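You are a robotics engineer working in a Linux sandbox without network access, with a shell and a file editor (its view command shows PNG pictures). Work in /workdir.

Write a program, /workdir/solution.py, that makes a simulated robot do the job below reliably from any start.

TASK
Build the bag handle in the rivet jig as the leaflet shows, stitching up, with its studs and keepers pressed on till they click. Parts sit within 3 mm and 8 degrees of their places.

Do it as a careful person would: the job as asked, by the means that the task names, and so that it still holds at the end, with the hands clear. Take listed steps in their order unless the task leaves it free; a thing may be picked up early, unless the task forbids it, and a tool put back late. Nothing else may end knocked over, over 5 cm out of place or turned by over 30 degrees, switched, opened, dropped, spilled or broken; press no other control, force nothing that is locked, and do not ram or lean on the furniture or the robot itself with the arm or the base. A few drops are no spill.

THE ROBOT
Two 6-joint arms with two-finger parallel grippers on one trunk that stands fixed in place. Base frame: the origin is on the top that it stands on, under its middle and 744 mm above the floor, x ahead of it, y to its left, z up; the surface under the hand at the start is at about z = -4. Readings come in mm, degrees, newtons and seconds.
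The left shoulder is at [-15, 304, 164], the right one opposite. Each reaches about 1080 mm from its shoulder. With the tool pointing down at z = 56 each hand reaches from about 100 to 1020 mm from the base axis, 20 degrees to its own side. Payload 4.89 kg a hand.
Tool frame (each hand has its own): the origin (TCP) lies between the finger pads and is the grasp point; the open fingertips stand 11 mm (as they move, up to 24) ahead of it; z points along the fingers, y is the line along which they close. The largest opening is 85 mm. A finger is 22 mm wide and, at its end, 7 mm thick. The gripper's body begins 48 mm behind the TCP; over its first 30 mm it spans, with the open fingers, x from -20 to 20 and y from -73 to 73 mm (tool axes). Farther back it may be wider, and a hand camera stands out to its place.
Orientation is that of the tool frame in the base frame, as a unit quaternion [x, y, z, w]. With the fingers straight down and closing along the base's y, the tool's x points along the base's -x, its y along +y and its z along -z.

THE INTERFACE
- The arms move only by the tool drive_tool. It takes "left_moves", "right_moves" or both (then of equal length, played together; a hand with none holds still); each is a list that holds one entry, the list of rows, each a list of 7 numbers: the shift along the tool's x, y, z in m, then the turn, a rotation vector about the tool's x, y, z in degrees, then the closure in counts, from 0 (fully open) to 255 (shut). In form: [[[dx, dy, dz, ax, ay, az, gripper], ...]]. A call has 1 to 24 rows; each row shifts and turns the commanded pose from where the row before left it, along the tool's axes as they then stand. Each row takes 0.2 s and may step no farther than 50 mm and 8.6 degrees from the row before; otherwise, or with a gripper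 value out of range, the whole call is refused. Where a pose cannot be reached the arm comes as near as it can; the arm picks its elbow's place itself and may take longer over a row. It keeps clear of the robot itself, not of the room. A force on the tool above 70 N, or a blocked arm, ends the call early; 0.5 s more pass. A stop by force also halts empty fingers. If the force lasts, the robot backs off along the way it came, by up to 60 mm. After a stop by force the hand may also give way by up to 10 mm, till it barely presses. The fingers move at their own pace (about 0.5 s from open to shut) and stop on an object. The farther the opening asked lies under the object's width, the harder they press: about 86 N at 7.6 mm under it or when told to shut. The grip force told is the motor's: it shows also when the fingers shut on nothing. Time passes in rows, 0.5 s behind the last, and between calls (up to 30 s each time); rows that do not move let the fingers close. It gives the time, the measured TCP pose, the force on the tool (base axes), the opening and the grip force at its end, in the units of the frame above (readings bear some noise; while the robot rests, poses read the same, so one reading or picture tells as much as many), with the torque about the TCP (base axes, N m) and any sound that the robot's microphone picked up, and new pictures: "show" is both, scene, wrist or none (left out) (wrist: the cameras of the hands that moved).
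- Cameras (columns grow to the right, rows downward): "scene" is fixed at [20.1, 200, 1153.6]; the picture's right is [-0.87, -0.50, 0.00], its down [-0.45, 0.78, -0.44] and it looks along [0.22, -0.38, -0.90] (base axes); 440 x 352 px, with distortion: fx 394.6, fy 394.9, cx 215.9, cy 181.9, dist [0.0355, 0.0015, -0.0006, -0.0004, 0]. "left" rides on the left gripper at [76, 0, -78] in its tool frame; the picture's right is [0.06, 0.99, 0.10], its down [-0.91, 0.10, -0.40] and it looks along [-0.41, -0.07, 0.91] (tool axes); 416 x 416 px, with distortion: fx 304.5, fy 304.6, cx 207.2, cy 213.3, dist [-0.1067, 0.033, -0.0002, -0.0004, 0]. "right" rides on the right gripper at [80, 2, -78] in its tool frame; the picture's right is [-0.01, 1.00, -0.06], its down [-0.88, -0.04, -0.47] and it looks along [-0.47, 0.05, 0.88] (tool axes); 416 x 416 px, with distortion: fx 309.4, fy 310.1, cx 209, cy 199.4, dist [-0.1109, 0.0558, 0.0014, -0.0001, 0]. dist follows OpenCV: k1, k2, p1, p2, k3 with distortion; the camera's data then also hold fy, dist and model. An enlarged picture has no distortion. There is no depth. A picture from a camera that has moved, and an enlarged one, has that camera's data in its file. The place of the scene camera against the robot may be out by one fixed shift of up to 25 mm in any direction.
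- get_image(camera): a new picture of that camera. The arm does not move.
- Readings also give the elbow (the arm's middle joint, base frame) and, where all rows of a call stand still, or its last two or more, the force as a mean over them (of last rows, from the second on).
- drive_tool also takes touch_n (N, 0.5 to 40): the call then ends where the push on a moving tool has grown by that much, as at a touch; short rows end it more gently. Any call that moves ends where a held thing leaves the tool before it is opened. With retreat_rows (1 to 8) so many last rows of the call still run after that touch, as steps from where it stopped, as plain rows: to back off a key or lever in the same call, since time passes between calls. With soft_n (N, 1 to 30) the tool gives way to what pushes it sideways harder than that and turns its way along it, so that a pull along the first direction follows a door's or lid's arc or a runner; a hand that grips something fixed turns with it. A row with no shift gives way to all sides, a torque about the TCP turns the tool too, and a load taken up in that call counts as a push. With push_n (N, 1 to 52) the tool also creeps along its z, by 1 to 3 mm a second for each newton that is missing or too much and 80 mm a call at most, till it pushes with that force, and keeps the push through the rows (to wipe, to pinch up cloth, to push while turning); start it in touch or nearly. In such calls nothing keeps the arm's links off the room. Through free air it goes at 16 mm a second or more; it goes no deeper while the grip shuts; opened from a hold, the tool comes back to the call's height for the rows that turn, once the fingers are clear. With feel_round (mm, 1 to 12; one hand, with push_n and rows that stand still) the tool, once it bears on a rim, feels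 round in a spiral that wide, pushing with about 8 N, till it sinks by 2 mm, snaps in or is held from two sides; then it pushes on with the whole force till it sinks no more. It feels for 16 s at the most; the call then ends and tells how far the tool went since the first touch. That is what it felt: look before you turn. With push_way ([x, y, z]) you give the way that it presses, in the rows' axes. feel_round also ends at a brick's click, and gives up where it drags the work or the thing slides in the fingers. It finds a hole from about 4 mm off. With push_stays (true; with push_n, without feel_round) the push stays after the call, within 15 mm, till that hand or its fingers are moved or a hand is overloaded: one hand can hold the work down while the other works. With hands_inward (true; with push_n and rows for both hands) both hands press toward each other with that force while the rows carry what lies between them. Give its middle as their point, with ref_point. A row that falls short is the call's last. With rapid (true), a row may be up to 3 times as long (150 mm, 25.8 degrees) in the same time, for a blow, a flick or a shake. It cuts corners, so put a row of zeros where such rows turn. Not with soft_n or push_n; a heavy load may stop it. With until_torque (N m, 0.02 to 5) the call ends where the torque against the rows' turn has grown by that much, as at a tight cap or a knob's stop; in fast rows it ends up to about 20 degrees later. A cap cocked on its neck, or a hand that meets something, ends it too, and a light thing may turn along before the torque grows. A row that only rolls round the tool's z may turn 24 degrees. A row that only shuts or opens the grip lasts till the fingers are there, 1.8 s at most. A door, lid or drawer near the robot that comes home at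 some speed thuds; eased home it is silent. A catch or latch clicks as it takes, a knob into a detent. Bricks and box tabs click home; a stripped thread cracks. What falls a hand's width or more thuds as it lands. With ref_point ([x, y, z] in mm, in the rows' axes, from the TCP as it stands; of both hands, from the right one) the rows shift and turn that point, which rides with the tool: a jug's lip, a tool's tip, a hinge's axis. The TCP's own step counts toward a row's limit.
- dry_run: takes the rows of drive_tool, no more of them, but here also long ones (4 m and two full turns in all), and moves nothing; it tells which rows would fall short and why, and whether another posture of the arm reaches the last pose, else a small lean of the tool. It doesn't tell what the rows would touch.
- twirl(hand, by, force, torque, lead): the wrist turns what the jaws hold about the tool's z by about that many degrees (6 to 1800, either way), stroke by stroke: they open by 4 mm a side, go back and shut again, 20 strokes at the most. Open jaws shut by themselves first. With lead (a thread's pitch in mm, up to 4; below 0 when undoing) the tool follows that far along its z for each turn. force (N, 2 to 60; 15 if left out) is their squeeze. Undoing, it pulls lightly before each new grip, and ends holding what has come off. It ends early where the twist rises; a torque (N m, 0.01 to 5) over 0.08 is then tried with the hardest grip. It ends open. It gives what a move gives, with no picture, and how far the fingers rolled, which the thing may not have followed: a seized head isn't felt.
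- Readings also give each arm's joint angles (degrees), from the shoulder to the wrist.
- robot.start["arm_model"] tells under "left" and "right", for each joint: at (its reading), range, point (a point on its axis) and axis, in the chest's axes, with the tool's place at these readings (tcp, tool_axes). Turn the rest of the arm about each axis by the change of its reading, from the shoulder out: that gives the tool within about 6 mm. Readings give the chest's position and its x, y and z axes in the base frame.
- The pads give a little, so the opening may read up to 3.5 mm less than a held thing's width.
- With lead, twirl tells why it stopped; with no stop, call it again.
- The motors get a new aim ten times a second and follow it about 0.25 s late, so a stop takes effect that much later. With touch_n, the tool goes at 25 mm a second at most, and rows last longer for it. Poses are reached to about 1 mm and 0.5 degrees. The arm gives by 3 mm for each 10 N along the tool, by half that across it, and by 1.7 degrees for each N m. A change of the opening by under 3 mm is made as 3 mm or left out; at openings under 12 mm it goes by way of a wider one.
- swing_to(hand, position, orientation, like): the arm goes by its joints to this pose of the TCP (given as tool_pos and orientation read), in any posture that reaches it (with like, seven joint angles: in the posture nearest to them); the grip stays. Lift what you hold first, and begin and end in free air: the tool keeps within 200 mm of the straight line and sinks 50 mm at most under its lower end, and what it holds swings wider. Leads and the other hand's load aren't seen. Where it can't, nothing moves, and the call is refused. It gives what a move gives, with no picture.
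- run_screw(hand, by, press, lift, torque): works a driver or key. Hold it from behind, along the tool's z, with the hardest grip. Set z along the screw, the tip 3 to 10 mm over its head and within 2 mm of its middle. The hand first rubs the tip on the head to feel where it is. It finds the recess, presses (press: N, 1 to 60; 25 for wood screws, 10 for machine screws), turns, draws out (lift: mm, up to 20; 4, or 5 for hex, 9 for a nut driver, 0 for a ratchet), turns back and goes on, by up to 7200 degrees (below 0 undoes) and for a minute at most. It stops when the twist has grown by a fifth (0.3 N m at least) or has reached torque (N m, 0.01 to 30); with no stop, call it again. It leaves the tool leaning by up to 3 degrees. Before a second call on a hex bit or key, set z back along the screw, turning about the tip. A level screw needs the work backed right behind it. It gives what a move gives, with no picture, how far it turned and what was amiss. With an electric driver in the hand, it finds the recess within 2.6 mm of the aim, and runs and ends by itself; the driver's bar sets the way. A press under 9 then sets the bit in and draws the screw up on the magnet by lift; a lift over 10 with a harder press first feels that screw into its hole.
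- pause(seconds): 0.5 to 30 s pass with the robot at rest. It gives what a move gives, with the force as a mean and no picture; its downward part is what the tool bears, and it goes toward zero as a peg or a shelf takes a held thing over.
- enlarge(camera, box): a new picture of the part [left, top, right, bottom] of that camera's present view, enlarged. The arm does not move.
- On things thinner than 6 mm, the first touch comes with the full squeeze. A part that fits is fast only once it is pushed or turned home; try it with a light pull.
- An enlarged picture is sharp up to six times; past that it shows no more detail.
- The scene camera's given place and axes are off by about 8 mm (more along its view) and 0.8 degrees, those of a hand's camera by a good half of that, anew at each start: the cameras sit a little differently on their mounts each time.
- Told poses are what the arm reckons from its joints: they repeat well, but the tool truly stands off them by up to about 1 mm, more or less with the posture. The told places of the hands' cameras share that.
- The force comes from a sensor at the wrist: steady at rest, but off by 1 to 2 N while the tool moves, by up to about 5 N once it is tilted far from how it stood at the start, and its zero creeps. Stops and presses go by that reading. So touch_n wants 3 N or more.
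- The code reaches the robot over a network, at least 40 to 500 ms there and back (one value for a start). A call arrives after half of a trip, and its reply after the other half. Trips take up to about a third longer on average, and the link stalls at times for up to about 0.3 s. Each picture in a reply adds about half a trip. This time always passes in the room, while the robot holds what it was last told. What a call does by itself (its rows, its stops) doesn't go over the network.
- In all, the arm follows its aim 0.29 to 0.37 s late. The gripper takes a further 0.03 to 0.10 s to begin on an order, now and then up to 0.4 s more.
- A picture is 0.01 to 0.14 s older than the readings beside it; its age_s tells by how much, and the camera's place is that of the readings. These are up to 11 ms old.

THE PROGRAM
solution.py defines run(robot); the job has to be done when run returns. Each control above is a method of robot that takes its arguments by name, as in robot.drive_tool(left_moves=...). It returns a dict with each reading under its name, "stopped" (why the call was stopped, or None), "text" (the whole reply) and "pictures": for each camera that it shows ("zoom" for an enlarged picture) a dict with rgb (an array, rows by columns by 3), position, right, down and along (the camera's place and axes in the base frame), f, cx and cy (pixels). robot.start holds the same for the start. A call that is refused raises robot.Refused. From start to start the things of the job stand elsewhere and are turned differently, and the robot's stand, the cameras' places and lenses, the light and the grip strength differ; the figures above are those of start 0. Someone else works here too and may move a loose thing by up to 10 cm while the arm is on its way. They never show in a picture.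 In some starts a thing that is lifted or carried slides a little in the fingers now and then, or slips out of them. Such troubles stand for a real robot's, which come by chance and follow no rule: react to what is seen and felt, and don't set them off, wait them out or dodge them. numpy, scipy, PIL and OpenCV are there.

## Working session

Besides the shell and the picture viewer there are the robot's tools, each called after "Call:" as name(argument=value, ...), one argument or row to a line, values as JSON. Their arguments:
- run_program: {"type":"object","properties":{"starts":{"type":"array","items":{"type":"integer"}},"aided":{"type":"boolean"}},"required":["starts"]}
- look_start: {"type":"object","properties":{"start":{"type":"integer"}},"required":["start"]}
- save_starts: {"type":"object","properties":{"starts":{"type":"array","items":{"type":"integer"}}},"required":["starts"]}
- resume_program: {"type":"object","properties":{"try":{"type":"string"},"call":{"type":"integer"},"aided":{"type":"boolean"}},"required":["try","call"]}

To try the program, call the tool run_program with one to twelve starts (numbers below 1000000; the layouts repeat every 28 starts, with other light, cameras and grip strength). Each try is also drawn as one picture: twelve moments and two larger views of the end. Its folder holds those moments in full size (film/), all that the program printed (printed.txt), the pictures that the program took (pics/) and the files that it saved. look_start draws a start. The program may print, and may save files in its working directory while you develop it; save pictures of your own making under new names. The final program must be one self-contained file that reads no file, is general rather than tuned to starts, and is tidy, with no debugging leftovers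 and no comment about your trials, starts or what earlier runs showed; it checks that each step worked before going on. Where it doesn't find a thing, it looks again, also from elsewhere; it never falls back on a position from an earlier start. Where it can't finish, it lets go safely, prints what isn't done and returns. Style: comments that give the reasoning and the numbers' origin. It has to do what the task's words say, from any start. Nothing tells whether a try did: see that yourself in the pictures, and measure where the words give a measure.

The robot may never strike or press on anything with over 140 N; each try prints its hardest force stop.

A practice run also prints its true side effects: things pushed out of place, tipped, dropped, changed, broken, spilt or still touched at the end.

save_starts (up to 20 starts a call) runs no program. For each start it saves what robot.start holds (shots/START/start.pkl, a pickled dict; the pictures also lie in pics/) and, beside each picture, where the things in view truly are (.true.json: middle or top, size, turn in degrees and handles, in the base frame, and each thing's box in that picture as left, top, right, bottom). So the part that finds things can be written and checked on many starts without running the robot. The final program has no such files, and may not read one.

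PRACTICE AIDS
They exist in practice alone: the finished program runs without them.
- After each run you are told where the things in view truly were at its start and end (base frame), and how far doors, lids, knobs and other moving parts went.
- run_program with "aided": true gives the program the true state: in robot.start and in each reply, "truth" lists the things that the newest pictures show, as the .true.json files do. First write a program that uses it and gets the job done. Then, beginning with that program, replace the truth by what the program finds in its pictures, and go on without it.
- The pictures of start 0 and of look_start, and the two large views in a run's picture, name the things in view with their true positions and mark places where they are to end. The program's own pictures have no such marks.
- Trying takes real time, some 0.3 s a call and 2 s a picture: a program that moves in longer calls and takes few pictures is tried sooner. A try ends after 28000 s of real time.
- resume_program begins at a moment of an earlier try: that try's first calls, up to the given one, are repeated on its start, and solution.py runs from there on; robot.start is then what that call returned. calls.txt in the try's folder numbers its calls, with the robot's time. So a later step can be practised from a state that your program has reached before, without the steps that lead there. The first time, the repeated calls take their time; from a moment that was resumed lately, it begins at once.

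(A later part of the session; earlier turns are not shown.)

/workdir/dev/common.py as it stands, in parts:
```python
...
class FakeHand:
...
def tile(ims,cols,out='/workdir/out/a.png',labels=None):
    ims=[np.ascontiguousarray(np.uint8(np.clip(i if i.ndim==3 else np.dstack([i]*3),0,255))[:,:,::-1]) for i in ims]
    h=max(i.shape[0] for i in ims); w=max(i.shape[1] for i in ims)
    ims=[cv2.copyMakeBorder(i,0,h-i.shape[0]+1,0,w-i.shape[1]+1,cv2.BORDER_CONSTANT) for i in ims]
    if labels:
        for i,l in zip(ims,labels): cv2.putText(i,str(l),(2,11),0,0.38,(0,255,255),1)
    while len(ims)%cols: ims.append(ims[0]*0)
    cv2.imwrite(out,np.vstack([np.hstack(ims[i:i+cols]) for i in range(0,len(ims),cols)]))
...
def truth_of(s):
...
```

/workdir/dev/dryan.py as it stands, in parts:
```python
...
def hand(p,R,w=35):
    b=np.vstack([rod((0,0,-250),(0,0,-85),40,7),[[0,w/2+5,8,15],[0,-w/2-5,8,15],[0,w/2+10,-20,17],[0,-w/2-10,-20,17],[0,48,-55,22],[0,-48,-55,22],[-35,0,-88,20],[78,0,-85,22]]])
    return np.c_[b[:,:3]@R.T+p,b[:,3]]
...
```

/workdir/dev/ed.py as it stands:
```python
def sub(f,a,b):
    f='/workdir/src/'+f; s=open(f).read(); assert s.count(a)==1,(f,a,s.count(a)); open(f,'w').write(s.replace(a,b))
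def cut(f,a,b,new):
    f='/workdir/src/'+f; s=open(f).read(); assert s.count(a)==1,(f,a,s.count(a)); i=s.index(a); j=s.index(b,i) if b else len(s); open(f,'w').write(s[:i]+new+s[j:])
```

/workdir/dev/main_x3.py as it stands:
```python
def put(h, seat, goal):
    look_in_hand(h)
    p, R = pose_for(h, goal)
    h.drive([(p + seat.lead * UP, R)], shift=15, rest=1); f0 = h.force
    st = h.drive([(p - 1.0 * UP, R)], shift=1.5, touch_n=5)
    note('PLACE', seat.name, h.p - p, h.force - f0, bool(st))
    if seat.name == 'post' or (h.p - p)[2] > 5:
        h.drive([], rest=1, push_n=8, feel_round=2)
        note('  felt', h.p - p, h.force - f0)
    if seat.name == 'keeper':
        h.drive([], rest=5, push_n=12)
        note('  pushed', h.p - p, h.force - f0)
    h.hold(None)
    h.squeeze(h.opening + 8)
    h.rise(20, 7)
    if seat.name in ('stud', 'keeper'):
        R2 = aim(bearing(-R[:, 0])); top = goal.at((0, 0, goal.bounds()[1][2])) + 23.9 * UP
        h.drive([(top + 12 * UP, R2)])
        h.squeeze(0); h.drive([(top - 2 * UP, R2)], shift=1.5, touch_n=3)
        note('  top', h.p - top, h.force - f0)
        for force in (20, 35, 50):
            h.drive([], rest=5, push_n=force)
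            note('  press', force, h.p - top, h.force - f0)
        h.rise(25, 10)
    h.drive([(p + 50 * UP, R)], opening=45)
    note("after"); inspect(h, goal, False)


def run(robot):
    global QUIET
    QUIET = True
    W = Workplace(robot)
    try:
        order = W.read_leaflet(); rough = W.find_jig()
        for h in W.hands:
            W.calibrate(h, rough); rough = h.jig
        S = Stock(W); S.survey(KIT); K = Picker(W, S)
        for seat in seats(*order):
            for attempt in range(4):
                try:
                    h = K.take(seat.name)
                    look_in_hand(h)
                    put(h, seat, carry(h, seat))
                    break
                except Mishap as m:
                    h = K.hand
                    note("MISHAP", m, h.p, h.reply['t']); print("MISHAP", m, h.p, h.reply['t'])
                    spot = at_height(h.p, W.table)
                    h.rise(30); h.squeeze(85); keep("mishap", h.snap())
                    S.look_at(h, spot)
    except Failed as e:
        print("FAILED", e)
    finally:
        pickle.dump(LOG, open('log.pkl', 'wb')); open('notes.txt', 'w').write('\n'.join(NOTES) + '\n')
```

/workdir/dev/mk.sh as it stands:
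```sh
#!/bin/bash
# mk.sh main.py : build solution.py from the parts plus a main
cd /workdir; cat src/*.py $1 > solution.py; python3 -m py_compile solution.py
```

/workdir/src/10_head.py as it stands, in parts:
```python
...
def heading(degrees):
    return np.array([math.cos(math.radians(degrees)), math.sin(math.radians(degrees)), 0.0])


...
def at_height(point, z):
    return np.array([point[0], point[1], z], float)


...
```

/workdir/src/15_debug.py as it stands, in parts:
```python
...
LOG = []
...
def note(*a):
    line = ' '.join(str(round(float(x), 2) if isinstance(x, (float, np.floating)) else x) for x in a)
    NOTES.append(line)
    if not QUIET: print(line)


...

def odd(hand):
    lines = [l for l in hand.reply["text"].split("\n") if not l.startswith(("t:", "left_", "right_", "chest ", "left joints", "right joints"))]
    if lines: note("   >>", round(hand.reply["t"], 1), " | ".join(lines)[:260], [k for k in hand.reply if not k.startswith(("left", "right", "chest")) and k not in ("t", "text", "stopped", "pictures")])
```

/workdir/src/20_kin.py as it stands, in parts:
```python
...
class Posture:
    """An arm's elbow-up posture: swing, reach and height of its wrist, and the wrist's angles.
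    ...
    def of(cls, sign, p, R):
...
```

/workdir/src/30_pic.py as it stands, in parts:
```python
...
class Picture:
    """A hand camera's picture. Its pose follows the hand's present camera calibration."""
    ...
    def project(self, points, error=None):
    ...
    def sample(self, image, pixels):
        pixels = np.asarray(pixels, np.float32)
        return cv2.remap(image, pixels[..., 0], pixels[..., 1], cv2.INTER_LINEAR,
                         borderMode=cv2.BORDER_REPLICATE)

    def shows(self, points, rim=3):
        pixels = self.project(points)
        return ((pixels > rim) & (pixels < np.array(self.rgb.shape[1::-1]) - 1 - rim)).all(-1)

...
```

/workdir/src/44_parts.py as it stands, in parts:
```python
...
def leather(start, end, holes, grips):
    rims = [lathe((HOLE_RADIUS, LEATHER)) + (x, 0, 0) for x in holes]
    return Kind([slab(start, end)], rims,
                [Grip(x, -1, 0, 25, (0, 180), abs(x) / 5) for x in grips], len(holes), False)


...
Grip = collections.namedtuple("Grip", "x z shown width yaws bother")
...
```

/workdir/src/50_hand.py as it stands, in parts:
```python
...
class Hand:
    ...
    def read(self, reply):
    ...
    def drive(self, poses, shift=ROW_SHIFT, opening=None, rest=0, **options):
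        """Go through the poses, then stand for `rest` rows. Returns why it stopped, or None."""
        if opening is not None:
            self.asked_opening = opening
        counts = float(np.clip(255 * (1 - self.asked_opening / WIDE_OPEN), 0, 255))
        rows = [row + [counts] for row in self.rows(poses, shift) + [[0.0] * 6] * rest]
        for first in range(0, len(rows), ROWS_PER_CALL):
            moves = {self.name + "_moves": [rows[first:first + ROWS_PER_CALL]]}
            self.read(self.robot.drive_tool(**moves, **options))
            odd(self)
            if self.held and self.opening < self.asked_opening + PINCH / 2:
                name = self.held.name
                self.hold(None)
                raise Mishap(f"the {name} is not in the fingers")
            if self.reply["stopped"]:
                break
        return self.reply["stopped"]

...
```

View /workdir/out/a.png

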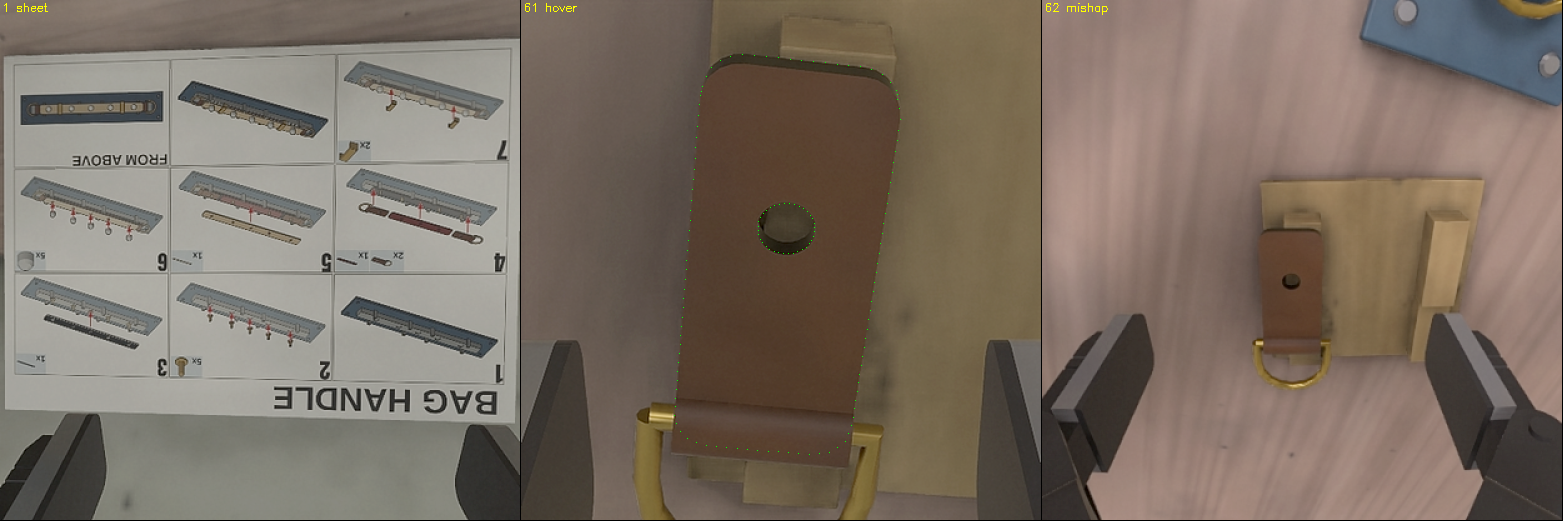

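```bash
cd /workdir && python3 - <<'E'
exec(open('/workdir/dev/ed.py').read())
sub('15_debug.py','def odd(hand):\n','TRACE = []\ndef odd(hand, rows, options):\n    TRACE.append(dict(t=hand.reply["t"], hand=hand.name, rows=rows, options=options, p=hand.p, R=hand.R, force=hand.force, opening=hand.opening, stopped=hand.reply["stopped"], held=hand.held and hand.held.name, grip=hand.reply[hand.name + "_grip_force"]))\n')
cut('15_debug.py','    if lines: note','\n\n','    lines = [l.replace("the force on the tool changed by as much as was asked", "touch").split("; the commanded")[0] for l in lines]\n    if lines: note("   >>", round(hand.reply["t"], 1), " | ".join(lines)[:260])')
sub('50_hand.py','odd(self)','odd(self, moves, options)')
sub('44_parts.py','Grip(x, -1, 0, 25','Grip(x, -2, 0, 25')
s=open('dev/main_x3.py').read()
s=s.replace("pickle.dump(LOG, open('log.pkl', 'wb'));","pickle.dump(LOG, open('log.pkl', 'wb')); pickle.dump(TRACE, open('trace.pkl', 'wb'));")
s=s.replace("for force in (20, 35, 50):","for force in (8, 14, 20, 35, 50):").replace("h.p - top, h.force - f0)\n        h.rise","h.p - top, h.force - f0)\n            if 'heard' in h.reply or (force >= 20 and (h.p - top)[2] < 0.5): break\n        h.rise")
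open('dev/main_x3.py','w').write(s)
E
dev/mk.sh dev/main_x3.py
```

```text
(no output)
```

Call:
run_program(
  starts=[0,2,3,4,5,6,7,8],
)

```text
start 0: the program ran to its end; ended at 704 s after 493 calls; force stops 0; side effects: none; picture: runs/019_start0/film.png
truly, at the start (base frame, mm): beige lining strip middle [420.0, 214.0, 17.0], turned 50.0 degrees; red core strip middle [346.0, 316.0, 17.0], turned -127.0 degrees; stitched black top strip middle [384.0, 266.0, 17.0], turned -137.0 degrees; brown ring tab middle [317.0, -383.0, 15.0], turned -98.0 degrees; brown ring tab middle [379.0, -392.0, 15.0], turned -98.0 degrees; brass rivet post middle [468.0, -329.0, 5.0], turned -49.0 degrees; brass rivet post middle [407.0, -88.0, 5.0], turned -83.0 degrees; brass keeper middle [390.0, -241.0, 2.0], turned -147.0 degrees; brass keeper middle [304.0, -513.0, 2.0], turned -131.0 degrees; silver dome stud middle [195.0, -86.0, 2.0], turned -107.0 degrees; silver dome stud middle [367.0, 110.0, 2.0], turned -179.0 degrees; silver dome stud middle [126.0, -282.0, 2.0], turned 79.0 degrees; silver dome stud middle [512.0, -419.0, 2.0], turned 68.0 degrees; silver dome stud middle [478.0, -237.0, 2.0], turned 97.0 degrees; leaflet middle [637.0, -40.0, 119.0], turned -89.0 degrees; tab rest middle [348.0, -385.0, 4.0], turned -98.0 degrees
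truly, at the end (base frame, mm): beige lining strip middle [311.0, -71.0, 20.0], turned 90.0 degrees; red core strip middle [310.0, -71.0, 23.0], turned 90.0 degrees; stitched black top strip middle [310.0, -70.0, 27.0], turned -90.0 degrees; brown ring tab middle [310.0, 71.0, 23.0], turned 90.0 degrees; brown ring tab middle [311.0, -212.0, 23.0], turned -90.0 degrees; brass rivet post middle [310.0, -71.0, 25.0], turned -33.0 degrees; brass rivet post middle [310.0, 51.0, 25.0], turned -114.0 degrees; brass rivet post middle [310.0, -192.0, 25.0], turned 56.0 degrees; brass rivet post middle [310.0, -126.0, 25.0], turned -146.0 degrees; brass rivet post middle [310.0, -15.0, 25.0], turned -118.0 degrees; brass keeper middle [311.0, -158.0, 25.0], turned -90.0 degrees; brass keeper middle [310.0, 19.0, 25.0], turned -90.0 degrees; silver dome stud middle [310.0, -15.0, 36.0], turned -135.0 degrees; silver dome stud middle [310.0, 51.0, 36.0], turned 156.0 degrees; silver dome stud middle [310.0, -192.0, 36.0], turned 109.0 degrees; silver dome stud middle [310.0, -71.0, 36.0], turned 120.0 degrees
MISHAP the stud is not in the fingers [ 306.6 -185.8   78. ] 436.1

start 2: the program ran to its end; ended at 791 s after 474 calls; force stops 1, the hardest at 73 N; side effects: none; picture: runs/019_start2/film.png
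truly, at the start (base frame, mm): stitched black top strip middle [464.0, 376.0, 20.0], turned -174.0 degrees; red core strip middle [467.0, 432.0, 20.0], turned 1.0 degrees; beige lining strip middle [462.0, 313.0, 20.0], turned 177.0 degrees; brown ring tab middle [249.0, -215.0, 19.0], turned -93.0 degrees; brown ring tab middle [314.0, -210.0, 19.0], turned -99.0 degrees; brass rivet post middle [159.0, -118.0, 10.0], turned -139.0 degrees; brass rivet post middle [516.0, -146.0, 10.0], turned 62.0 degrees; brass rivet post middle [240.0, -8.0, 10.0], turned -135.0 degrees; brass rivet post middle [216.0, 43.0, 10.0], turned -1.0 degrees; brass keeper middle [359.0, -263.0, 6.0], turned 83.0 degrees; silver dome stud middle [464.0, 117.0, 6.0], turned 97.0 degrees; silver dome stud middle [385.0, -37.0, 6.0], turned -23.0 degrees; silver dome stud middle [425.0, 51.0, 6.0], turned 13.0 degrees; silver dome stud middle [383.0, -228.0, 6.0], turned 171.0 degrees; leaflet middle [654.0, -23.0, 125.0], turned -95.0 degrees; leather rest middle [462.0, 375.0, 9.0], turned -94.0 degrees
truly, at the end (base frame, mm): stitched black top strip middle [304.0, 78.0, 25.0], turned 86.0 degrees; beige lining strip middle [305.0, 80.0, 32.0], turned 86.0 degrees; brown ring tab middle [295.0, -71.0, 29.0], turned -94.0 degrees; brown ring tab middle [315.0, 228.0, 29.0], turned 86.0 degrees; brass rivet post middle [296.0, -49.0, 30.0], turned -148.0 degrees; brass rivet post middle [314.0, 207.0, 30.0], turned 77.0 degrees; brass rivet post middle [309.0, 138.0, 30.0], turned -108.0 degrees; brass rivet post middle [301.0, 21.0, 30.0], turned -15.0 degrees; brass rivet post middle [305.0, 79.0, 30.0], turned 127.0 degrees; brass keeper middle [312.0, 173.0, 31.0], turned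 86.0 degrees; brass keeper middle [298.0, -11.0, 31.0], turned 86.0 degrees; silver dome stud middle [314.0, 207.0, 42.0], turned 153.0 degrees; silver dome stud middle [301.0, 21.0, 42.0], turned 90.0 degrees; silver dome stud middle [305.0, 79.0, 42.0], turned -2.0 degrees; silver dome stud middle [296.0, -49.0, 42.0], turned -4.0 degrees; silver dome stud middle [309.0, 138.0, 42.0], turned -163.0 degrees

start 3: the program ran to its end; ended at 746 s after 423 calls; force stops 0; side effects: none; picture: runs/019_start3/film.png
truly, at the start (base frame, mm): beige lining strip middle [247.0, 255.0, 19.0], turned -177.0 degrees; red core strip middle [248.0, 372.0, 19.0], turned -178.0 degrees; stitched black top strip middle [239.0, 312.0, 19.0], turned -169.0 degrees; brown ring tab middle [395.0, -351.0, 18.0], turned -45.0 degrees; brown ring tab middle [441.0, -305.0, 18.0], turned -22.0 degrees; brass rivet post middle [490.0, -413.0, 8.0], turned -31.0 degrees; brass rivet post middle [416.0, -141.0, 8.0], turned -131.0 degrees; brass rivet post middle [253.0, -366.0, 8.0], turned -110.0 degrees; brass rivet post middle [500.0, -63.0, 8.0], turned -5.0 degrees; brass rivet post middle [462.0, -484.0, 8.0], turned -157.0 degrees; brass keeper middle [539.0, -270.0, 4.0], turned -26.0 degrees; brass keeper middle [292.0, -472.0, 4.0], turned 141.0 degrees; silver dome stud middle [286.0, -333.0, 5.0], turned 119.0 degrees; silver dome stud middle [567.0, -311.0, 5.0], turned -42.0 degrees; silver dome stud middle [664.0, -354.0, 5.0], turned -116.0 degrees; silver dome stud middle [383.0, -496.0, 5.0], turned -28.0 degrees
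truly, at the end (base frame, mm): beige lining strip middle [294.0, -57.0, 23.0], turned 101.0 degrees; red core strip middle [295.0, -56.0, 26.0], turned 101.0 degrees; stitched black top strip middle [239.0, 312.0, 19.0], turned -169.0 degrees; brown ring tab middle [321.0, -195.0, 26.0], turned -80.0 degrees; brown ring tab middle [376.0, -241.0, 7.0], turned -59.0 degrees; brass rivet post middle [285.0, -2.0, 27.0], turned 34.0 degrees; brass rivet post middle [317.0, -176.0, 27.0], turned -151.0 degrees; brass rivet post middle [272.0, 62.0, 27.0], turned -90.0 degrees; brass keeper middle [539.0, -270.0, 4.0], turned -26.0 degrees; silver dome stud middle [286.0, -333.0, 5.0], turned 119.0 degrees; leaflet middle [616.0, 37.0, 134.0], turned -79.0 degrees; leather rest middle [243.0, 313.0, 8.0], turned -92.0 degrees
MISHAP the tab is not in the fingers [ 346.4 -198.4   84.3] 477.8
FAILED no tab was found

start 4: the program ran to its end; ended at 772 s after 498 calls; force stops 0; side effects: pressed on next wallx- with the arm or base; picture: runs/019_start4/film.png
truly, at the start (base frame, mm): beige lining strip middle [370.0, 411.0, 19.0], turned -1.0 degrees; red core strip middle [370.0, 467.0, 19.0], turned -175.0 degrees; stitched black top strip middle [362.0, 345.0, 19.0], turned 173.0 degrees; brown ring tab middle [205.0, -223.0, 19.0], turned -108.0 degrees; brown ring tab middle [265.0, -243.0, 19.0], turned -108.0 degrees; brass rivet post middle [171.0, 9.0, 9.0], turned 17.0 degrees; brass keeper middle [441.0, -20.0, 5.0], turned -132.0 degrees; silver dome stud middle [164.0, -77.0, 6.0], turned -76.0 degrees; silver dome stud middle [442.0, 214.0, 6.0], turned 57.0 degrees; silver dome stud middle [421.0, -207.0, 6.0], turned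 -132.0 degrees; leaflet middle [622.0, -63.0, 143.0], turned -94.0 degrees; leather rest middle [366.0, 406.0, 9.0], turned -92.0 degrees
truly, at the end (base frame, mm): beige lining strip middle [274.0, 55.0, 23.0], turned -98.0 degrees; red core strip middle [274.0, 55.0, 27.0], turned 82.0 degrees; stitched black top strip middle [274.0, 55.0, 30.0], turned 82.0 degrees; brown ring tab middle [294.0, 192.0, 27.0], turned 82.0 degrees; brown ring tab middle [254.0, -81.0, 27.0], turned -98.0 degrees; brass keeper middle [441.0, -20.0, 5.0], turned -132.0 degrees; brass keeper middle [128.0, 0.0, 5.0], turned -106.0 degrees; silver dome stud middle [64.0, -49.0, 7.0], turned -27.0 degrees; silver dome stud middle [258.0, -62.0, 38.0], turned -29.0 degrees; silver dome stud middle [274.0, 55.0, 38.0], turned -79.0 degrees; silver dome stud middle [282.0, 108.0, 38.0], turned 29.0 degrees; silver dome stud middle [267.0, 2.0, 39.0], turned -94.0 degrees; leather rest middle [366.0, 406.0, 9.0], turned -92.0 degrees; tab rest middle [236.0, -230.0, 8.0], turned -108.0 degrees; leaflet middle [622.0, -63.0, 143.0], turned -94.0 degrees
MISHAP the stud is not in the fingers [108.4 -36.2  36.9] 649.3
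FAILED no stud could be picked up

start 5: the program ran to its end; ended at 1220 s after 611 calls; force stops 3, the hardest at 70 N; side effects: none; picture: runs/019_start5/film.png
truly, at the start (base frame, mm): stitched black top strip middle [373.0, 496.0, 19.0], turned 31.0 degrees; red core strip middle [358.0, 553.0, 19.0], turned -161.0 degrees; beige lining strip middle [397.0, 437.0, 19.0], turned 26.0 degrees; brown ring tab middle [287.0, -228.0, 18.0], turned -99.0 degrees; brass rivet post middle [437.0, 8.0, 9.0], turned 117.0 degrees; brass rivet post middle [200.0, 114.0, 9.0], turned -115.0 degrees; brass rivet post middle [376.0, 42.0, 9.0], turned 160.0 degrees; brass rivet post middle [425.0, -153.0, 9.0], turned -34.0 degrees; brass keeper middle [447.0, -109.0, 5.0], turned -14.0 degrees; brass keeper middle [493.0, -224.0, 5.0], turned -131.0 degrees; silver dome stud middle [388.0, -108.0, 6.0], turned -90.0 degrees; silver dome stud middle [424.0, 79.0, 6.0], turned -63.0 degrees; silver dome stud middle [419.0, -304.0, 6.0], turned -129.0 degrees; silver dome stud middle [354.0, 111.0, 6.0], turned 97.0 degrees; leaflet middle [636.0, 183.0, 131.0], turned -80.0 degrees; tab rest middle [258.0, -197.0, 8.0], turned -111.0 degrees
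truly, at the end (base frame, mm): stitched black top strip middle [280.0, 114.0, 23.0], turned -86.0 degrees; beige lining strip middle [280.0, 115.0, 30.0], turned -86.0 degrees; brown ring tab middle [289.0, -27.0, 26.0], turned -86.0 degrees; brown ring tab middle [270.0, 255.0, 26.0], turned 94.0 degrees; brass keeper middle [447.0, -109.0, 5.0], turned -14.0 degrees; brass keeper middle [286.0, 27.0, 29.0], turned -86.0 degrees; silver dome stud middle [276.0, 170.0, 39.0], turned -54.0 degrees; silver dome stud middle [287.0, -6.0, 39.0], turned -92.0 degrees; silver dome stud middle [272.0, 235.0, 39.0], turned -79.0 degrees; silver dome stud middle [280.0, 114.0, 39.0], turned -101.0 degrees; silver dome stud middle [283.0, 59.0, 39.0], turned 98.0 degrees; leaflet middle [636.0, 183.0, 131.0], turned -80.0 degrees; leather rest middle [376.0, 497.0, 8.0], turned -68.0 degrees
FAILED no keeper was found

start 6: the program ran to its end; ended at 1035 s after 690 calls; force stops 0; side effects: none; picture: runs/019_start6/film.png
truly, at the start (base frame, mm): beige lining strip middle [315.0, 396.0, 19.0], turned -8.0 degrees; red core strip middle [324.0, 515.0, 19.0], turned 178.0 degrees; stitched black top strip middle [318.0, 451.0, 19.0], turned -13.0 degrees; brown ring tab middle [113.0, -147.0, 18.0], turned -131.0 degrees; brass rivet post middle [421.0, 249.0, 8.0], turned 37.0 degrees; brass rivet post middle [441.0, 212.0, 8.0], turned 33.0 degrees; brass keeper middle [178.0, -178.0, 4.0], turned 163.0 degrees; brass keeper middle [368.0, 84.0, 4.0], turned -3.0 degrees; silver dome stud middle [387.0, -44.0, 5.0], turned -75.0 degrees; silver dome stud middle [74.0, -12.0, 5.0], turned 161.0 degrees; silver dome stud middle [328.0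, -155.0, 5.0], turned -116.0 degrees; leaflet middle [568.0, -12.0, 131.0], turned -102.0 degrees; leather rest middle [319.0, 452.0, 8.0], turned -93.0 degrees
truly, at the end (base frame, mm): beige lining strip middle [267.0, 106.0, 21.0], turned -101.0 degrees; red core strip middle [267.0, 107.0, 25.0], turned 79.0 degrees; stitched black top strip middle [267.0, 107.0, 28.0], turned -101.0 degrees; brown ring tab middle [294.0, 239.0, 25.0], turned 79.0 degrees; brown ring tab middle [241.0, -26.0, 25.0], turned -101.0 degrees; brass rivet post middle [245.0, -7.0, 26.0], turned 138.0 degrees; brass rivet post middle [257.0, 54.0, 26.0], turned 19.0 degrees; brass rivet post middle [278.0, 159.0, 26.0], turned -150.0 degrees; brass rivet post middle [267.0, 106.0, 26.0], turned 43.0 degrees; brass keeper middle [283.0, 190.0, 28.0], turned -101.0 degrees; brass keeper middle [250.0, 24.0, 28.0], turned -101.0 degrees; silver dome stud middle [267.0, 106.0, 37.0], turned 170.0 degrees; silver dome stud middle [278.0, 159.0, 37.0], turned -149.0 degrees; silver dome stud middle [245.0, -7.0, 37.0], turned -59.0 degrees; silver dome stud middle [289.0, 220.0, 37.0], turned 151.0 degrees; silver dome stud middle [257.0, 54.0, 37.0], turned -86.0 degrees
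MISHAP the post is not in the fingers [  33.9 -196.9   41. ] 202.0

start 7: the program ran to its end; ended at 946 s after 499 calls; force stops 0; side effects: none; picture: runs/019_start7/film.png
truly, at the start (base frame, mm): beige lining strip middle [264.0, 261.0, 11.0], turned 173.0 degrees; red core strip middle [274.0, 380.0, 11.0], turned -21.0 degrees; stitched black top strip middle [266.0, 316.0, 11.0], turned 176.0 degrees; brown ring tab middle [266.0, -263.0, 11.0], turned -103.0 degrees; brown ring tab middle [327.0, -277.0, 11.0], turned -103.0 degrees; brass rivet post middle [128.0, -111.0, 2.0], turned 14.0 degrees; brass rivet post middle [409.0, 81.0, 2.0], turned 103.0 degrees; brass rivet post middle [358.0, 29.0, 2.0], turned 106.0 degrees; brass rivet post middle [435.0, -150.0, 2.0], turned 120.0 degrees; brass rivet post middle [190.0, -22.0, 2.0], turned -101.0 degrees; brass keeper middle [151.0, -333.0, -2.0], turned 83.0 degrees; brass keeper middle [482.0, -343.0, -2.0], turned -137.0 degrees; silver dome stud middle [402.0, -314.0, -1.0], turned 22.0 degrees; silver dome stud middle [372.0, -64.0, -1.0], turned 70.0 degrees; silver dome stud middle [369.0, -153.0, -1.0], turned 157.0 degrees; silver dome stud middle [196.0, -102.0, -1.0], turned 105.0 degrees
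truly, at the end (base frame, mm): beige lining strip middle [281.0, -4.0, 16.0], turned 93.0 degrees; stitched black top strip middle [281.0, -6.0, 23.0], turned 93.0 degrees; brown ring tab middle [289.0, -142.0, 19.0], turned -87.0 degrees; brown ring tab middle [273.0, 133.0, 19.0], turned 93.0 degrees; brass rivet post middle [274.0, 113.0, 21.0], turned 147.0 degrees; brass keeper middle [276.0, 80.0, 21.0], turned 93.0 degrees; brass keeper middle [286.0, -92.0, 22.0], turned -87.0 degrees; silver dome stud middle [278.0, 49.0, 31.0], turned 76.0 degrees; silver dome stud middle [284.0, -59.0, 31.0], turned 65.0 degrees; silver dome stud middle [287.0, -123.0, 31.0], turned 147.0 degrees; silver dome stud middle [281.0, -5.0, 31.0], turned 119.0 degrees; silver dome stud middle [274.0, 113.0, 31.0], turned 122.0 degrees; leather rest middle [271.0, 327.0, 1.0], turned -93.0 degrees; leaflet middle [640.0, -20.0, 126.0], turned -94.0 degrees
MISHAP something lies in the way of the black [323.9 315.8  86. ] 532.5

start 8: the program ran to its end; ended at 417 s after 276 calls; force stops 0; side effects: none; picture: runs/019_start8/film.png
truly, at the start (base frame, mm): beige lining strip middle [221.0, 173.0, 9.0], turned -18.0 degrees; red core strip middle [254.0, 297.0, 9.0], turned 177.0 degrees; stitched black top strip middle [241.0, 233.0, 9.0], turned -19.0 degrees; brown ring tab middle [350.0, -461.0, 10.0], turned -82.0 degrees; brown ring tab middle [398.0, -423.0, 10.0], turned -51.0 degrees; brass rivet post middle [460.0, -208.0, 0.0], turned 137.0 degrees; brass rivet post middle [500.0, -280.0, 0.0], turned -118.0 degrees; brass rivet post middle [204.0, -336.0, 0.0], turned 51.0 degrees; brass rivet post middle [389.0, -217.0, 0.0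], turned -140.0 degrees; brass rivet post middle [229.0, -370.0, 0.0], turned -110.0 degrees; brass keeper middle [394.0, -159.0, -4.0], turned 53.0 degrees; brass keeper middle [448.0, -135.0, -4.0], turned -98.0 degrees; silver dome stud middle [350.0, -46.0, -3.0], turned -22.0 degrees; silver dome stud middle [214.0, -400.0, -3.0], turned -66.0 degrees; silver dome stud middle [468.0, -341.0, -3.0], turned 70.0 degrees; silver dome stud middle [185.0, -378.0, -3.0], turned -45.0 degrees
truly, at the end (base frame, mm): beige lining strip middle [292.0, 23.0, -3.0], turned -62.0 degrees; red core strip middle [254.0, 297.0, 9.0], turned 177.0 degrees; stitched black top strip middle [241.0, 233.0, 9.0], turned -19.0 degrees; brown ring tab middle [350.0, -461.0, 10.0], turned -82.0 degrees; brown ring tab middle [398.0, -423.0, 10.0], turned -51.0 degrees; brass rivet post middle [247.0, -57.0, 19.0], turned 171.0 degrees; brass rivet post middle [261.0, -112.0, 19.0], turned -85.0 degrees; brass rivet post middle [231.0, 8.0, 19.0], turned 66.0 degrees; brass rivet post middle [291.0, -230.0, 19.0], turned -114.0 degrees; brass rivet post middle [275.0, -165.0, 19.0], turned -104.0 degrees; brass keeper middle [394.0, -159.0, -4.0], turned 53.0 degrees; brass keeper middle [448.0, -135.0, -4.0], turned -98.0 degrees; silver dome stud middle [356.0, -42.0, -3.0], turned -19.0 degrees; silver dome stud middle [468.0, -341.0, -3.0], turned 70.0 degrees; silver dome stud middle [422.0, -496.0, -3.0], turned -59.0 degrees; leather rest middle [236.0, 232.0, -1.0], turned -107.0 degrees
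MISHAP the beige is not in the fingers [267.7 -78.9  70.3] 329.2
FAILED no beige could be picked up
```

```bash
cd /workdir; for s in 0 3 8; do echo "== $s"; grep -B6 -A7 MISHAP runs/019_start$s/notes.txt | cut -c1-200; done; for s in 2 5; do echo "== $s";  grep -B3 -A3 -E "travel off|>>.*(70|blocked| N)" runs/019_start$s/notes.txt | cut -c1-220 | head -30; done
```

```text
== 0
inspect 66 black [309.93 -70.5   24.9 ] [-0.15  0.39  0.04] 0.01 trust 0.75
hover stud [194.75 -85.43  -2.41] right 0 15 (100, 0) t 427.4
inspect 67 stud [195.03 -86.13  -2.47] [ 0.28 -0.7  -0.06] -0.0 trust 0.76
  grip [-0.23  0.33  0.27] w 0.04 14.8 [-0.3 -0.8  0.9] [ 0.37 -0.24 26.17]
held 68 [ 0.18 -0.2  26.14] [-0.19 -0.2  -0.04] [-0.01 -0.1   0.  ] trust 0.75 w 15.2
   >> 436.1 stopped in row 7 (right hand): the held thing left the tool
MISHAP the stud is not in the fingers [ 306.6 -185.8   78. ] 436.1
hover stud [ 125.75 -281.93   -2.41] left 0 15 (280, 0) t 456.9
inspect 71 stud [ 125.26 -281.65   -2.5 ] [-0.49  0.28 -0.09] 0.0 trust 0.73
  grip [0.54 0.55 0.79] w 0.04 18.8 [ 0.5 -0.4  0.2] [-0.25 -0.73 26.7 ]
held 72 [ 0.18 -0.2  26.75] [ 0.43 -0.2   0.05] [ 0.01 -0.09  0.  ] trust 0.96 w 15.2
held 73 [ 0.21 -0.28 26.67] [ 0.03 -0.08 -0.08] [ 0.01 -0.03  0.  ] trust 0.95 w 15.2
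   >> 469.4 stopped in row 8 (left hand): touch
PLACE stud [-0.03 -0.46  3.96] [-0.4  0.6  1.5] True
== 3
   >> 471.7 head pan, tilt: [-4.0, 62.7]
  grip [0.43 0.26 1.87] w -0.04 19.4 [ 1.4 -0.8  5.5] [-8.8 -0.5 23.4]
   >> 473.2 head pan, tilt: [-4.0, 62.7]
   >> 474.7 head pan, tilt: [-4.0, 62.7]
held 62 [-8.18  0.66 23.68] [0.61 0.66 0.28] [ 0.    0.24 -0.19] trust 0.46 w 25.2
   >> 477.8 head pan, tilt: [-4.0, 62.7] | stopped in row 9 (right hand): the held thing left the tool
MISHAP the tab is not in the fingers [ 346.4 -198.4   84.3] 477.8
   >> 478.8 head pan, tilt: [-4.0, 62.7]
   >> 480.3 head pan, tilt: [-4.0, 62.7]
   >> 482.7 head pan, tilt: [-4.0, 62.7]
   >> 486.3 head pan, tilt: [-4.0, 62.7]
hover tab [ 381.71 -334.56   16.93] right -9 25 (0, 0) t 486.3
inspect 65 tab [ 378.24 -343.01   14.84] [-3.48 -8.46 -2.1 ] 8.51 trust 0.84
   >> 488.4 head pan, tilt: [-4.0, 62.7]
== 8
inspect 44 post [231.21   6.9   10.49] [-0.31 -0.53 -0.04] 0.0 trust 0.81
hover beige [221.65 171.87   8.82] left 0 25 (180, 0) t 318.3
inspect 45 beige [221.29 172.78   7.52] [-0.36  0.91 -1.3 ] 1.42 trust 1.0
  grip [0.81 0.62 0.6 ] w 0.04 28.2 [-0.6  0.  -0.1] [ 0.64 -0.8  22.08]
held 46 [ 0.9  -0.04 21.96] [ 0.26 -0.04 -0.12] [-0.    0.66 -0.03] trust 0.86 w 25.6
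   >> 329.2 stopped in row 8 (left hand): the held thing left the tool
MISHAP the beige is not in the fingers [267.7 -78.9  70.3] 329.2
hover beige [285.77  27.97   8.82] left -57 25 (180, 0) t 337.5
inspect 49 beige [288.37  28.21   5.95] [ 2.6   0.24 -2.86] 0.04 trust 0.39
hover beige [290.1   20.59   8.82] left -57 25 (180, 0) t 344.6
inspect 51 beige [288.79  28.     6.42] [-1.31  7.4  -2.4 ] 0.1 trust 0.37
hover beige [292.99  21.52   8.82] left -57 25 (180, 0) t 351.4
inspect 53 beige [289.56  28.81   7.11] [-3.43  7.29 -1.71] -1.65 trust 0.42
hover beige [287.4   31.29   8.82] left -57 25 (180, 0) t 358.0
== 2
  felt [-0.81 -1.52  1.  ] [0.8 1.2 0.9]
after
inspect 31 post [301.03  19.9   20.12] [ 0.63 -0.18  0.01] -0.0 trust 0.68
   >> 192.9 stops so far: 1, the hardest at 73 N | stopped in row 7 (right hand): the force on the tool passed its limit at 73 N (the readings are from after the stop)
travel off right stopped in row 7 (right hand): the force on the tool passed its limit at 73 N (the readings are from after the stop); the commanded pose is now the measured one [173.93 -40.43   9.7 ]
   >> 194.5 stops so far: 1, the hardest at 73 N
   >> 197.5 stops so far: 1, the hardest at 73 N
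   >> 203.6 stops so far: 1, the hardest at 73 N
   >> 205.1 stops so far: 1, the hardest at 73 N
hover post [ 205.51 -321.97    0.85] left 0 5.8 (300, 0) t 205.1
inspect 32 post [ 203.44 -321.2     0.82] [-2.07  0.77 -0.03] 0.0 trust 0.93
   >> 207.3 stops so far: 1, the hardest at 73 N
   >> 209.1 stops so far: 1, the hardest at 73 N
   >> 210.5 stops so far: 1, the hardest at 73 N
  grip [-0.14  0.06 -0.23] w -0.01 61.4 [-0.3  0.   0.8] [ 3.93 -0.09 34.27]
   >> 212.0 stops so far: 1, the hardest at 73 N
   >> 213.6 stops so far: 1, the hardest at 73 N
held 33 [ 4.53 -0.31 34.43] [ 0.6  -0.31  0.16] [-0.04 -0.83 -0.  ] trust 0.93 w 6.2
   >> 217.8 stops so far: 1, the hardest at 73 N
held 34 [ 4.44 -0.17 34.42] [-0.09  0.14 -0.01] [-0.05 -0.1  -0.  ] trust 0.98 w 6.2
   >> 219.8 stops so far: 1, the hardest at 73 N
   >> 222.1 stops so far: 1, the hardest at 73 N | stopped in row 6 (left hand): touch
PLACE post [-0.29 -0.29  0.41] [0.1 0.3 1.2] True
   >> 235.6 the left tool went since the first touch: [-0.6, 1.4, 0.0] | stops so far: 1, the hardest at 73 N | stopped in row 1 (left hand): it sank and bears again, or is held from two sides
  felt [-0.99  1.11  0.41] [ 0.  -1.5  0.4]
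   >> 237.0 stops so far: 1, the hardest at 73 N
   >> 238.5 stops so far: 1, the hardest at 73 N
   >> 239.7 stops so far: 1, the hardest at 73 N
after
inspect 35 post [304.37  78.91  20.55] [-0.27  0.16  0.01] -0.0 trust 0.71
== 5
  felt [-2.27 -0.12  1.69] [ 0.2 -0.7  0.4]
after
inspect 38 post [282.93  58.55  18.5 ] [-0.28 -0.29 -0.05] 0.0 trust 0.88
travel off right None [ 3.85  7.81 -0.9 ]
hover post [ 124.27 -257.89    1.32] left 0 5.8 (280, 0) t 295.7
inspect 39 post [ 124.64 -260.78    1.26] [ 0.36 -2.89 -0.05] 0.0 trust 0.92
  grip [-0.03  0.42 -0.61] w 0.07 91.6 [-0.3 -0.5  0.3] [ 3.69 -0.23 33.22]
--
  felt [0.04 0.4  0.76] [-6.6  2.7 10.3]
after
inspect 46 post [276.39 169.36  18.57] [0.53 0.01 0.02] 0.0 trust 0.87
   >> 375.6 stops so far: 1, the hardest at 70 N | stopped in row 4 (right hand): the force on the tool passed its limit at 70 N (the readings are from after the stop)
travel off right stopped in row 4 (right hand): the force on the tool passed its limit at 70 N (the readings are from after the stop); the commanded pose is now the measured one [-315.16 -507.59  436.14]
   >> 377.8 stops so far: 1, the hardest at 70 N
   >> 381.4 stops so far: 1, the hardest at 70 N
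hover post [ 428.3  -151.67    1.32] left 0 5.8 (300, 0) t 381.4
inspect 47 post [ 424.61 -152.21    1.24] [-3.69 -0.53 -0.08] -0.0 trust 0.9
   >> 384.1 stops so far: 1, the hardest at 70 N
   >> 386.0 stops so far: 1, the hardest at 70 N
   >> 387.6 stops so far: 1, the hardest at 70 N
  grip [ 0.29  0.67 -0.29] w 0.07 90.6 [ 0.1 -0.3  0.5] [ 3.49 -0.73 33.57]
   >> 389.3 stops so far: 1, the hardest at 70 N
   >> 391.1 stops so far: 1, the hardest at 70 N
held 48 [ 3.91  0.05 33.72] [0.42 0.05 0.16] [ 0.03 -1.2   0.  ] trust 0.67 w 5.9
   >> 396.0 stops so far: 1, the hardest at 70 N
held 49 [ 3.79 -0.13 33.77] [-0.13 -0.17  0.05] [-0.02 -0.18 -0.  ] trust 0.74 w 5.9
   >> 398.4 stops so far: 1, the hardest at 70 N
   >> 400.4 stops so far: 1, the hardest at 70 N | stopped in row 5 (left hand): touch
PLACE post [0.8  0.52 5.09] [ 0.  -0.4  1. ] True
   >> 408.6 the left tool went since the first touch: [-2.7, 0.5, -3.1] | stops so far: 1, the hardest at 70 N | stopped in row 1 (left hand): it sank and bears again, or is held from two sides
```

```bash
cd /workdir && sed -i 's/"left joints", "right joints"))/"left joints", "right joints", "head pan", "stops so far"))/' src/15_debug.py && cat > dev/tr.py <<'E'
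exec(open('/workdir/dev/common.py').read())
T=pickle.load(open(f'/workdir/runs/{sys.argv[1]}/trace.pkl','rb')); a,b=map(float,sys.argv[2:4])
for e in T:
    if a<=e['t']<=b:
        rows=np.array(list(e['rows'].values())[0][0]); P=Posture.of(1 if e['hand']=='left' else -1,e['p'],e['R'])
        print(round(e['t'],1),e['hand'][0],len(rows),e['p'].round(1),P.numbers.round().astype(int),'F',e['force'],'w',e['opening'],e['held'] or '',e['options'] or '',(e['stopped'] or '')[11:70])
E
python3 dev/tr.py 019_start2 186 198; python3 dev/tr.py 019_start5 280 296;  python3 dev/tr.py 019_start5 368 382; grep -h "travel off" runs/019*/notes.txt | cut -c1-60 | sort | uniq -c; grep -n "passed its" runs/019_start5/notes.txt | cut -c1-30; cat > dev/cmd.py <<'E'
exec(open('/workdir/dev/common.py').read())
errs=[];big=[]
for f in sorted(glob.glob(f'/workdir/runs/{sys.argv[1]}/trace.pkl')):
    T=pickle.load(open(f,'rb')); C={}
    for e in T:
        h=e['hand']; rows=np.array(list(e['rows'].values())[0][0])
        if h in C and not e['stopped'] and 'push_n' not in e['options']:
            p,R,d0=C[h]
            for r in rows: p=p+R@r[:3]*1000; R=R@Rotation.from_rotvec(r[3:6],degrees=True).as_matrix()
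            d=e['p']-p; C[h]=(p,R,d)
            if np.abs(e['force']).max()<2.5: errs.append((*d,*(d-d0),np.abs(rows[:,:3]).sum()*1000))
        else: C[h]=(e['p'],e['R'],np.zeros(3))
E=np.array(errs)
for lo,hi in((0,.1),(.1,10),(10,30),(30,100),(100,1e4)):
    k=(E[:,6]>=lo)&(E[:,6]<hi); print(lo,hi,k.sum(),'abs',np.percentile(np.abs(E[k,:3]),(68,95),axis=0).ravel(),'chg',np.percentile(np.abs(E[k,3:6]),(68,95,99.5),axis=0).ravel())
E
python3 dev/cmd.py '019*'
```

```text
190.7 r 24 [ 191.1 -656.6  565.7] [ 91 235 808   0  90   0] F [ 0.8  0.1 -0.7] w 44.9   
192.9 r 16 [ 109.3 -666.4  567.7] [109 180 807   9  91  -1] F [-0.4 -0.5 -0.3] w 44.9   row 7 (right hand): the force on the tool passed its limit 
194.5 l 2 [388.8 425.6 335.2] [ 25 300 577   0  90   0] F [ 0.1  0.7 -0.3] w 85.0   
197.5 r 9 [ -63.2 -623.5  556.9] [154 204 799  -1  91   1] F [ 0.4  0.2 -0.2] w 44.9   
281.5 l 1 [284.8  55.8  54.5] [-41 409 296   0  91   3] F [ 0.3 -1.   0.7] w 5.9 post {'push_n': 8, 'feel_round': 2} row 1 (left hand): it sank and bears again, or is held from
283.1 l 1 [285.   55.9  54.5] [-40 410 296  -1  91   3] F [ 0.5 -1.1  0.2] w 14.1   
284.8 l 3 [284.9  56.   74.5] [-41 409 316   0  91   3] F [ 0.3 -0.1 -0.1] w 14.1   
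286.9 l 1 [287.3  55.6 102.8] [-40 414 345  -1  90   2] F [-0.5 -0.4  0. ] w 44.9   
291.9 r 13 [  79.9 -652.4  557.1] [121 175 799   4  90  -1] F [12.2 27.9 -7.7] w 85.1   
295.7 l 11 [ 124.1 -261.3   90.3] [-73 672 332   0  90  -7] F [ 0.6 -0.7  0. ] w 34.1   
369.6 l 1 [279.5 166.7  53.2] [-26 316 295  -2  91 -11] F [ 0.3 -0.5  0.1] w 14.1   
371.3 l 3 [280.3 166.5  70.3] [-26 314 312  -1  91 -11] F [-0.2 -0.5 -0.3] w 14.1   
372.7 l 1 [278.6 166.7 102.3] [-26 313 344  -1  91 -11] F [-0.1 -0.9 -0.5] w 44.9   
375.6 r 24 [ 116.9 -657.9  526.3] [116 155 765   8  85  -6] F [-2.1  3.4  0.8] w 34.1   row 4 (right hand): the force on the tool passed its limit 
377.8 r 3 [  80.5 -651.7  558.4] [120 176 800   4  90  -1] F [1.3 3.4 0.4] w 34.1   
381.4 l 10 [ 429.8 -155.7   89.5] [-46 672 331   0  90 -14] F [ 0.2 -0.3  0.1] w 34.1   
      1 travel off right None [ 3.85  7.81 -0.9 ]
      2 travel off right stopped in row 19 (right hand): the arm was
      9 travel off right stopped in row 2 (right hand): the arm was 
      1 travel off right stopped in row 3 (right hand): the arm was 
      1 travel off right stopped in row 4 (right hand): the arm was 
      2 travel off right stopped in row 4 (right hand): the force on
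      1 travel off right stopped in row 5 (right hand): the force on
      1 travel off right stopped in row 7 (right hand): the force on
61:   >> 375.6 stops so far: 1
62:travel off right stopped in
258:   >> 705.5 stops so far: 
259:travel off right stopped i
294:   >> 770.4 stops so far: 
295:travel off right stopped i
0 0.1 274 abs [0.62 0.44 0.97 2.88 1.82 7.01] chg [0.1  0.1  0.1  0.2  0.2  0.4  0.73 0.36 1.1 ]
0.1 10 187 abs [0.88 0.69 2.03 3.52 2.55 8.5 ] chg [0.34 0.28 0.5  0.72 0.57 1.03 1.15 0.85 2.41]
10 30 427 abs [ 0.86  0.75  3.71  2.6   1.88 12.97] chg [ 0.39  0.36  0.41  1.07  0.92  7.5   1.59  1.74 13.97]
30 100 393 abs [ 1.11  0.86  2.06  3.75  3.12 11.95] chg [0.39 0.41 0.41 0.74 0.71 0.76 1.04 1.33 1.11]
100 10000.0 681 abs [ 1.21  0.86  1.46  3.19  3.14 10.85] chg [0.75 0.59 0.71 3.07 1.8  2.   8.56 5.91 5.42]
```

```bash
cd /workdir && cat > dev/walls.py <<'E'
exec(open('/workdir/dev/common.py').read())
ims=[];lab=[]
for s in map(int,sys.argv[1:]):
    st=pickle.load(open(f'/workdir/shots/{s}/start.pkl','rb')); d=st['pictures']['scene']
    P=Picture(FakeHand(dict(p=0,R=0,opening=0,hand='left')),d)
    xs=np.arange(900,-500,-4.);ys=np.arange(700,-1100,-4.)
    pts=np.dstack([*np.meshgrid(xs,ys,indexing='ij'),np.full((len(xs),len(ys)),-4.)])
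    im=P.sample(P.rgb,P.project(pts))*P.shows(pts)[...,None]; im=np.uint8(255*(im/255.)**.7)
    for y in (-700,-765,0): im[::3,int((700-y)/4)]=(255,0,0)
    im[225,::3]=(255,0,0)
    ims.append(im);lab.append(f"{s} R{st['right_tool_pos']}")
tile(ims,3,labels=lab)
E
python3 dev/walls.py 0 2 4 5 6 8
```

```text
(no output)
```

View /workdir/out/a.png

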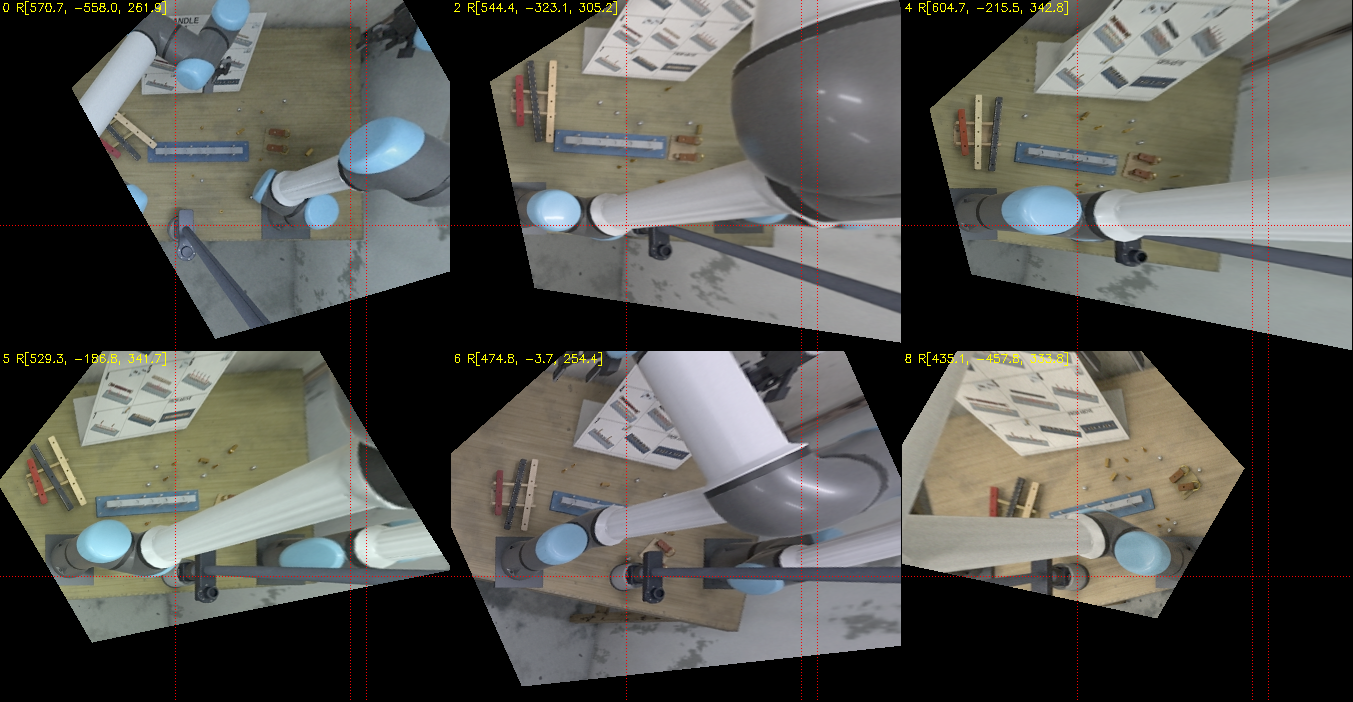

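```bash
cd /workdir && cat > dev/walls2.py <<'E'
exec(open('/workdir/dev/common.py').read())
ims=[];lab=[]
for s in range(28):
    L=[t for t in truth_of(s) if t['name']=='leaflet']
    if not L: print('no leaflet',s); continue
    c=np.array(L[0]['centre']); yaw=L[0]['yaw']+90
    st=pickle.load(open(f'/workdir/shots/{s}/start.pkl','rb')); d=st['pictures']['scene']
    P=Picture(FakeHand(dict(p=0,R=0,opening=0,hand='left')),d)
    xs=np.arange(400,-950,-9.);ys=np.arange(1000,-1100,-9.)
    X,Y=np.meshgrid(xs,ys,indexing='ij')
    pts=at_height(c,-4)+X[...,None]*heading(yaw)+Y[...,None]*heading(yaw+90)
    im=P.sample(P.rgb,P.project(pts))*P.shows(pts)[...,None]; im=np.uint8(255*(im/255.)**.7)
    for y in (-700,700): im[::3,int((1000-y)/9)]=(255,0,0)
    ims.append(im);lab.append(f"{s}")
tile(ims,6,labels=lab)
E
python3 dev/walls2.py
```

```text
no leaflet 1
no leaflet 3
no leaflet 7
no leaflet 14
no leaflet 21
no leaflet 25
```

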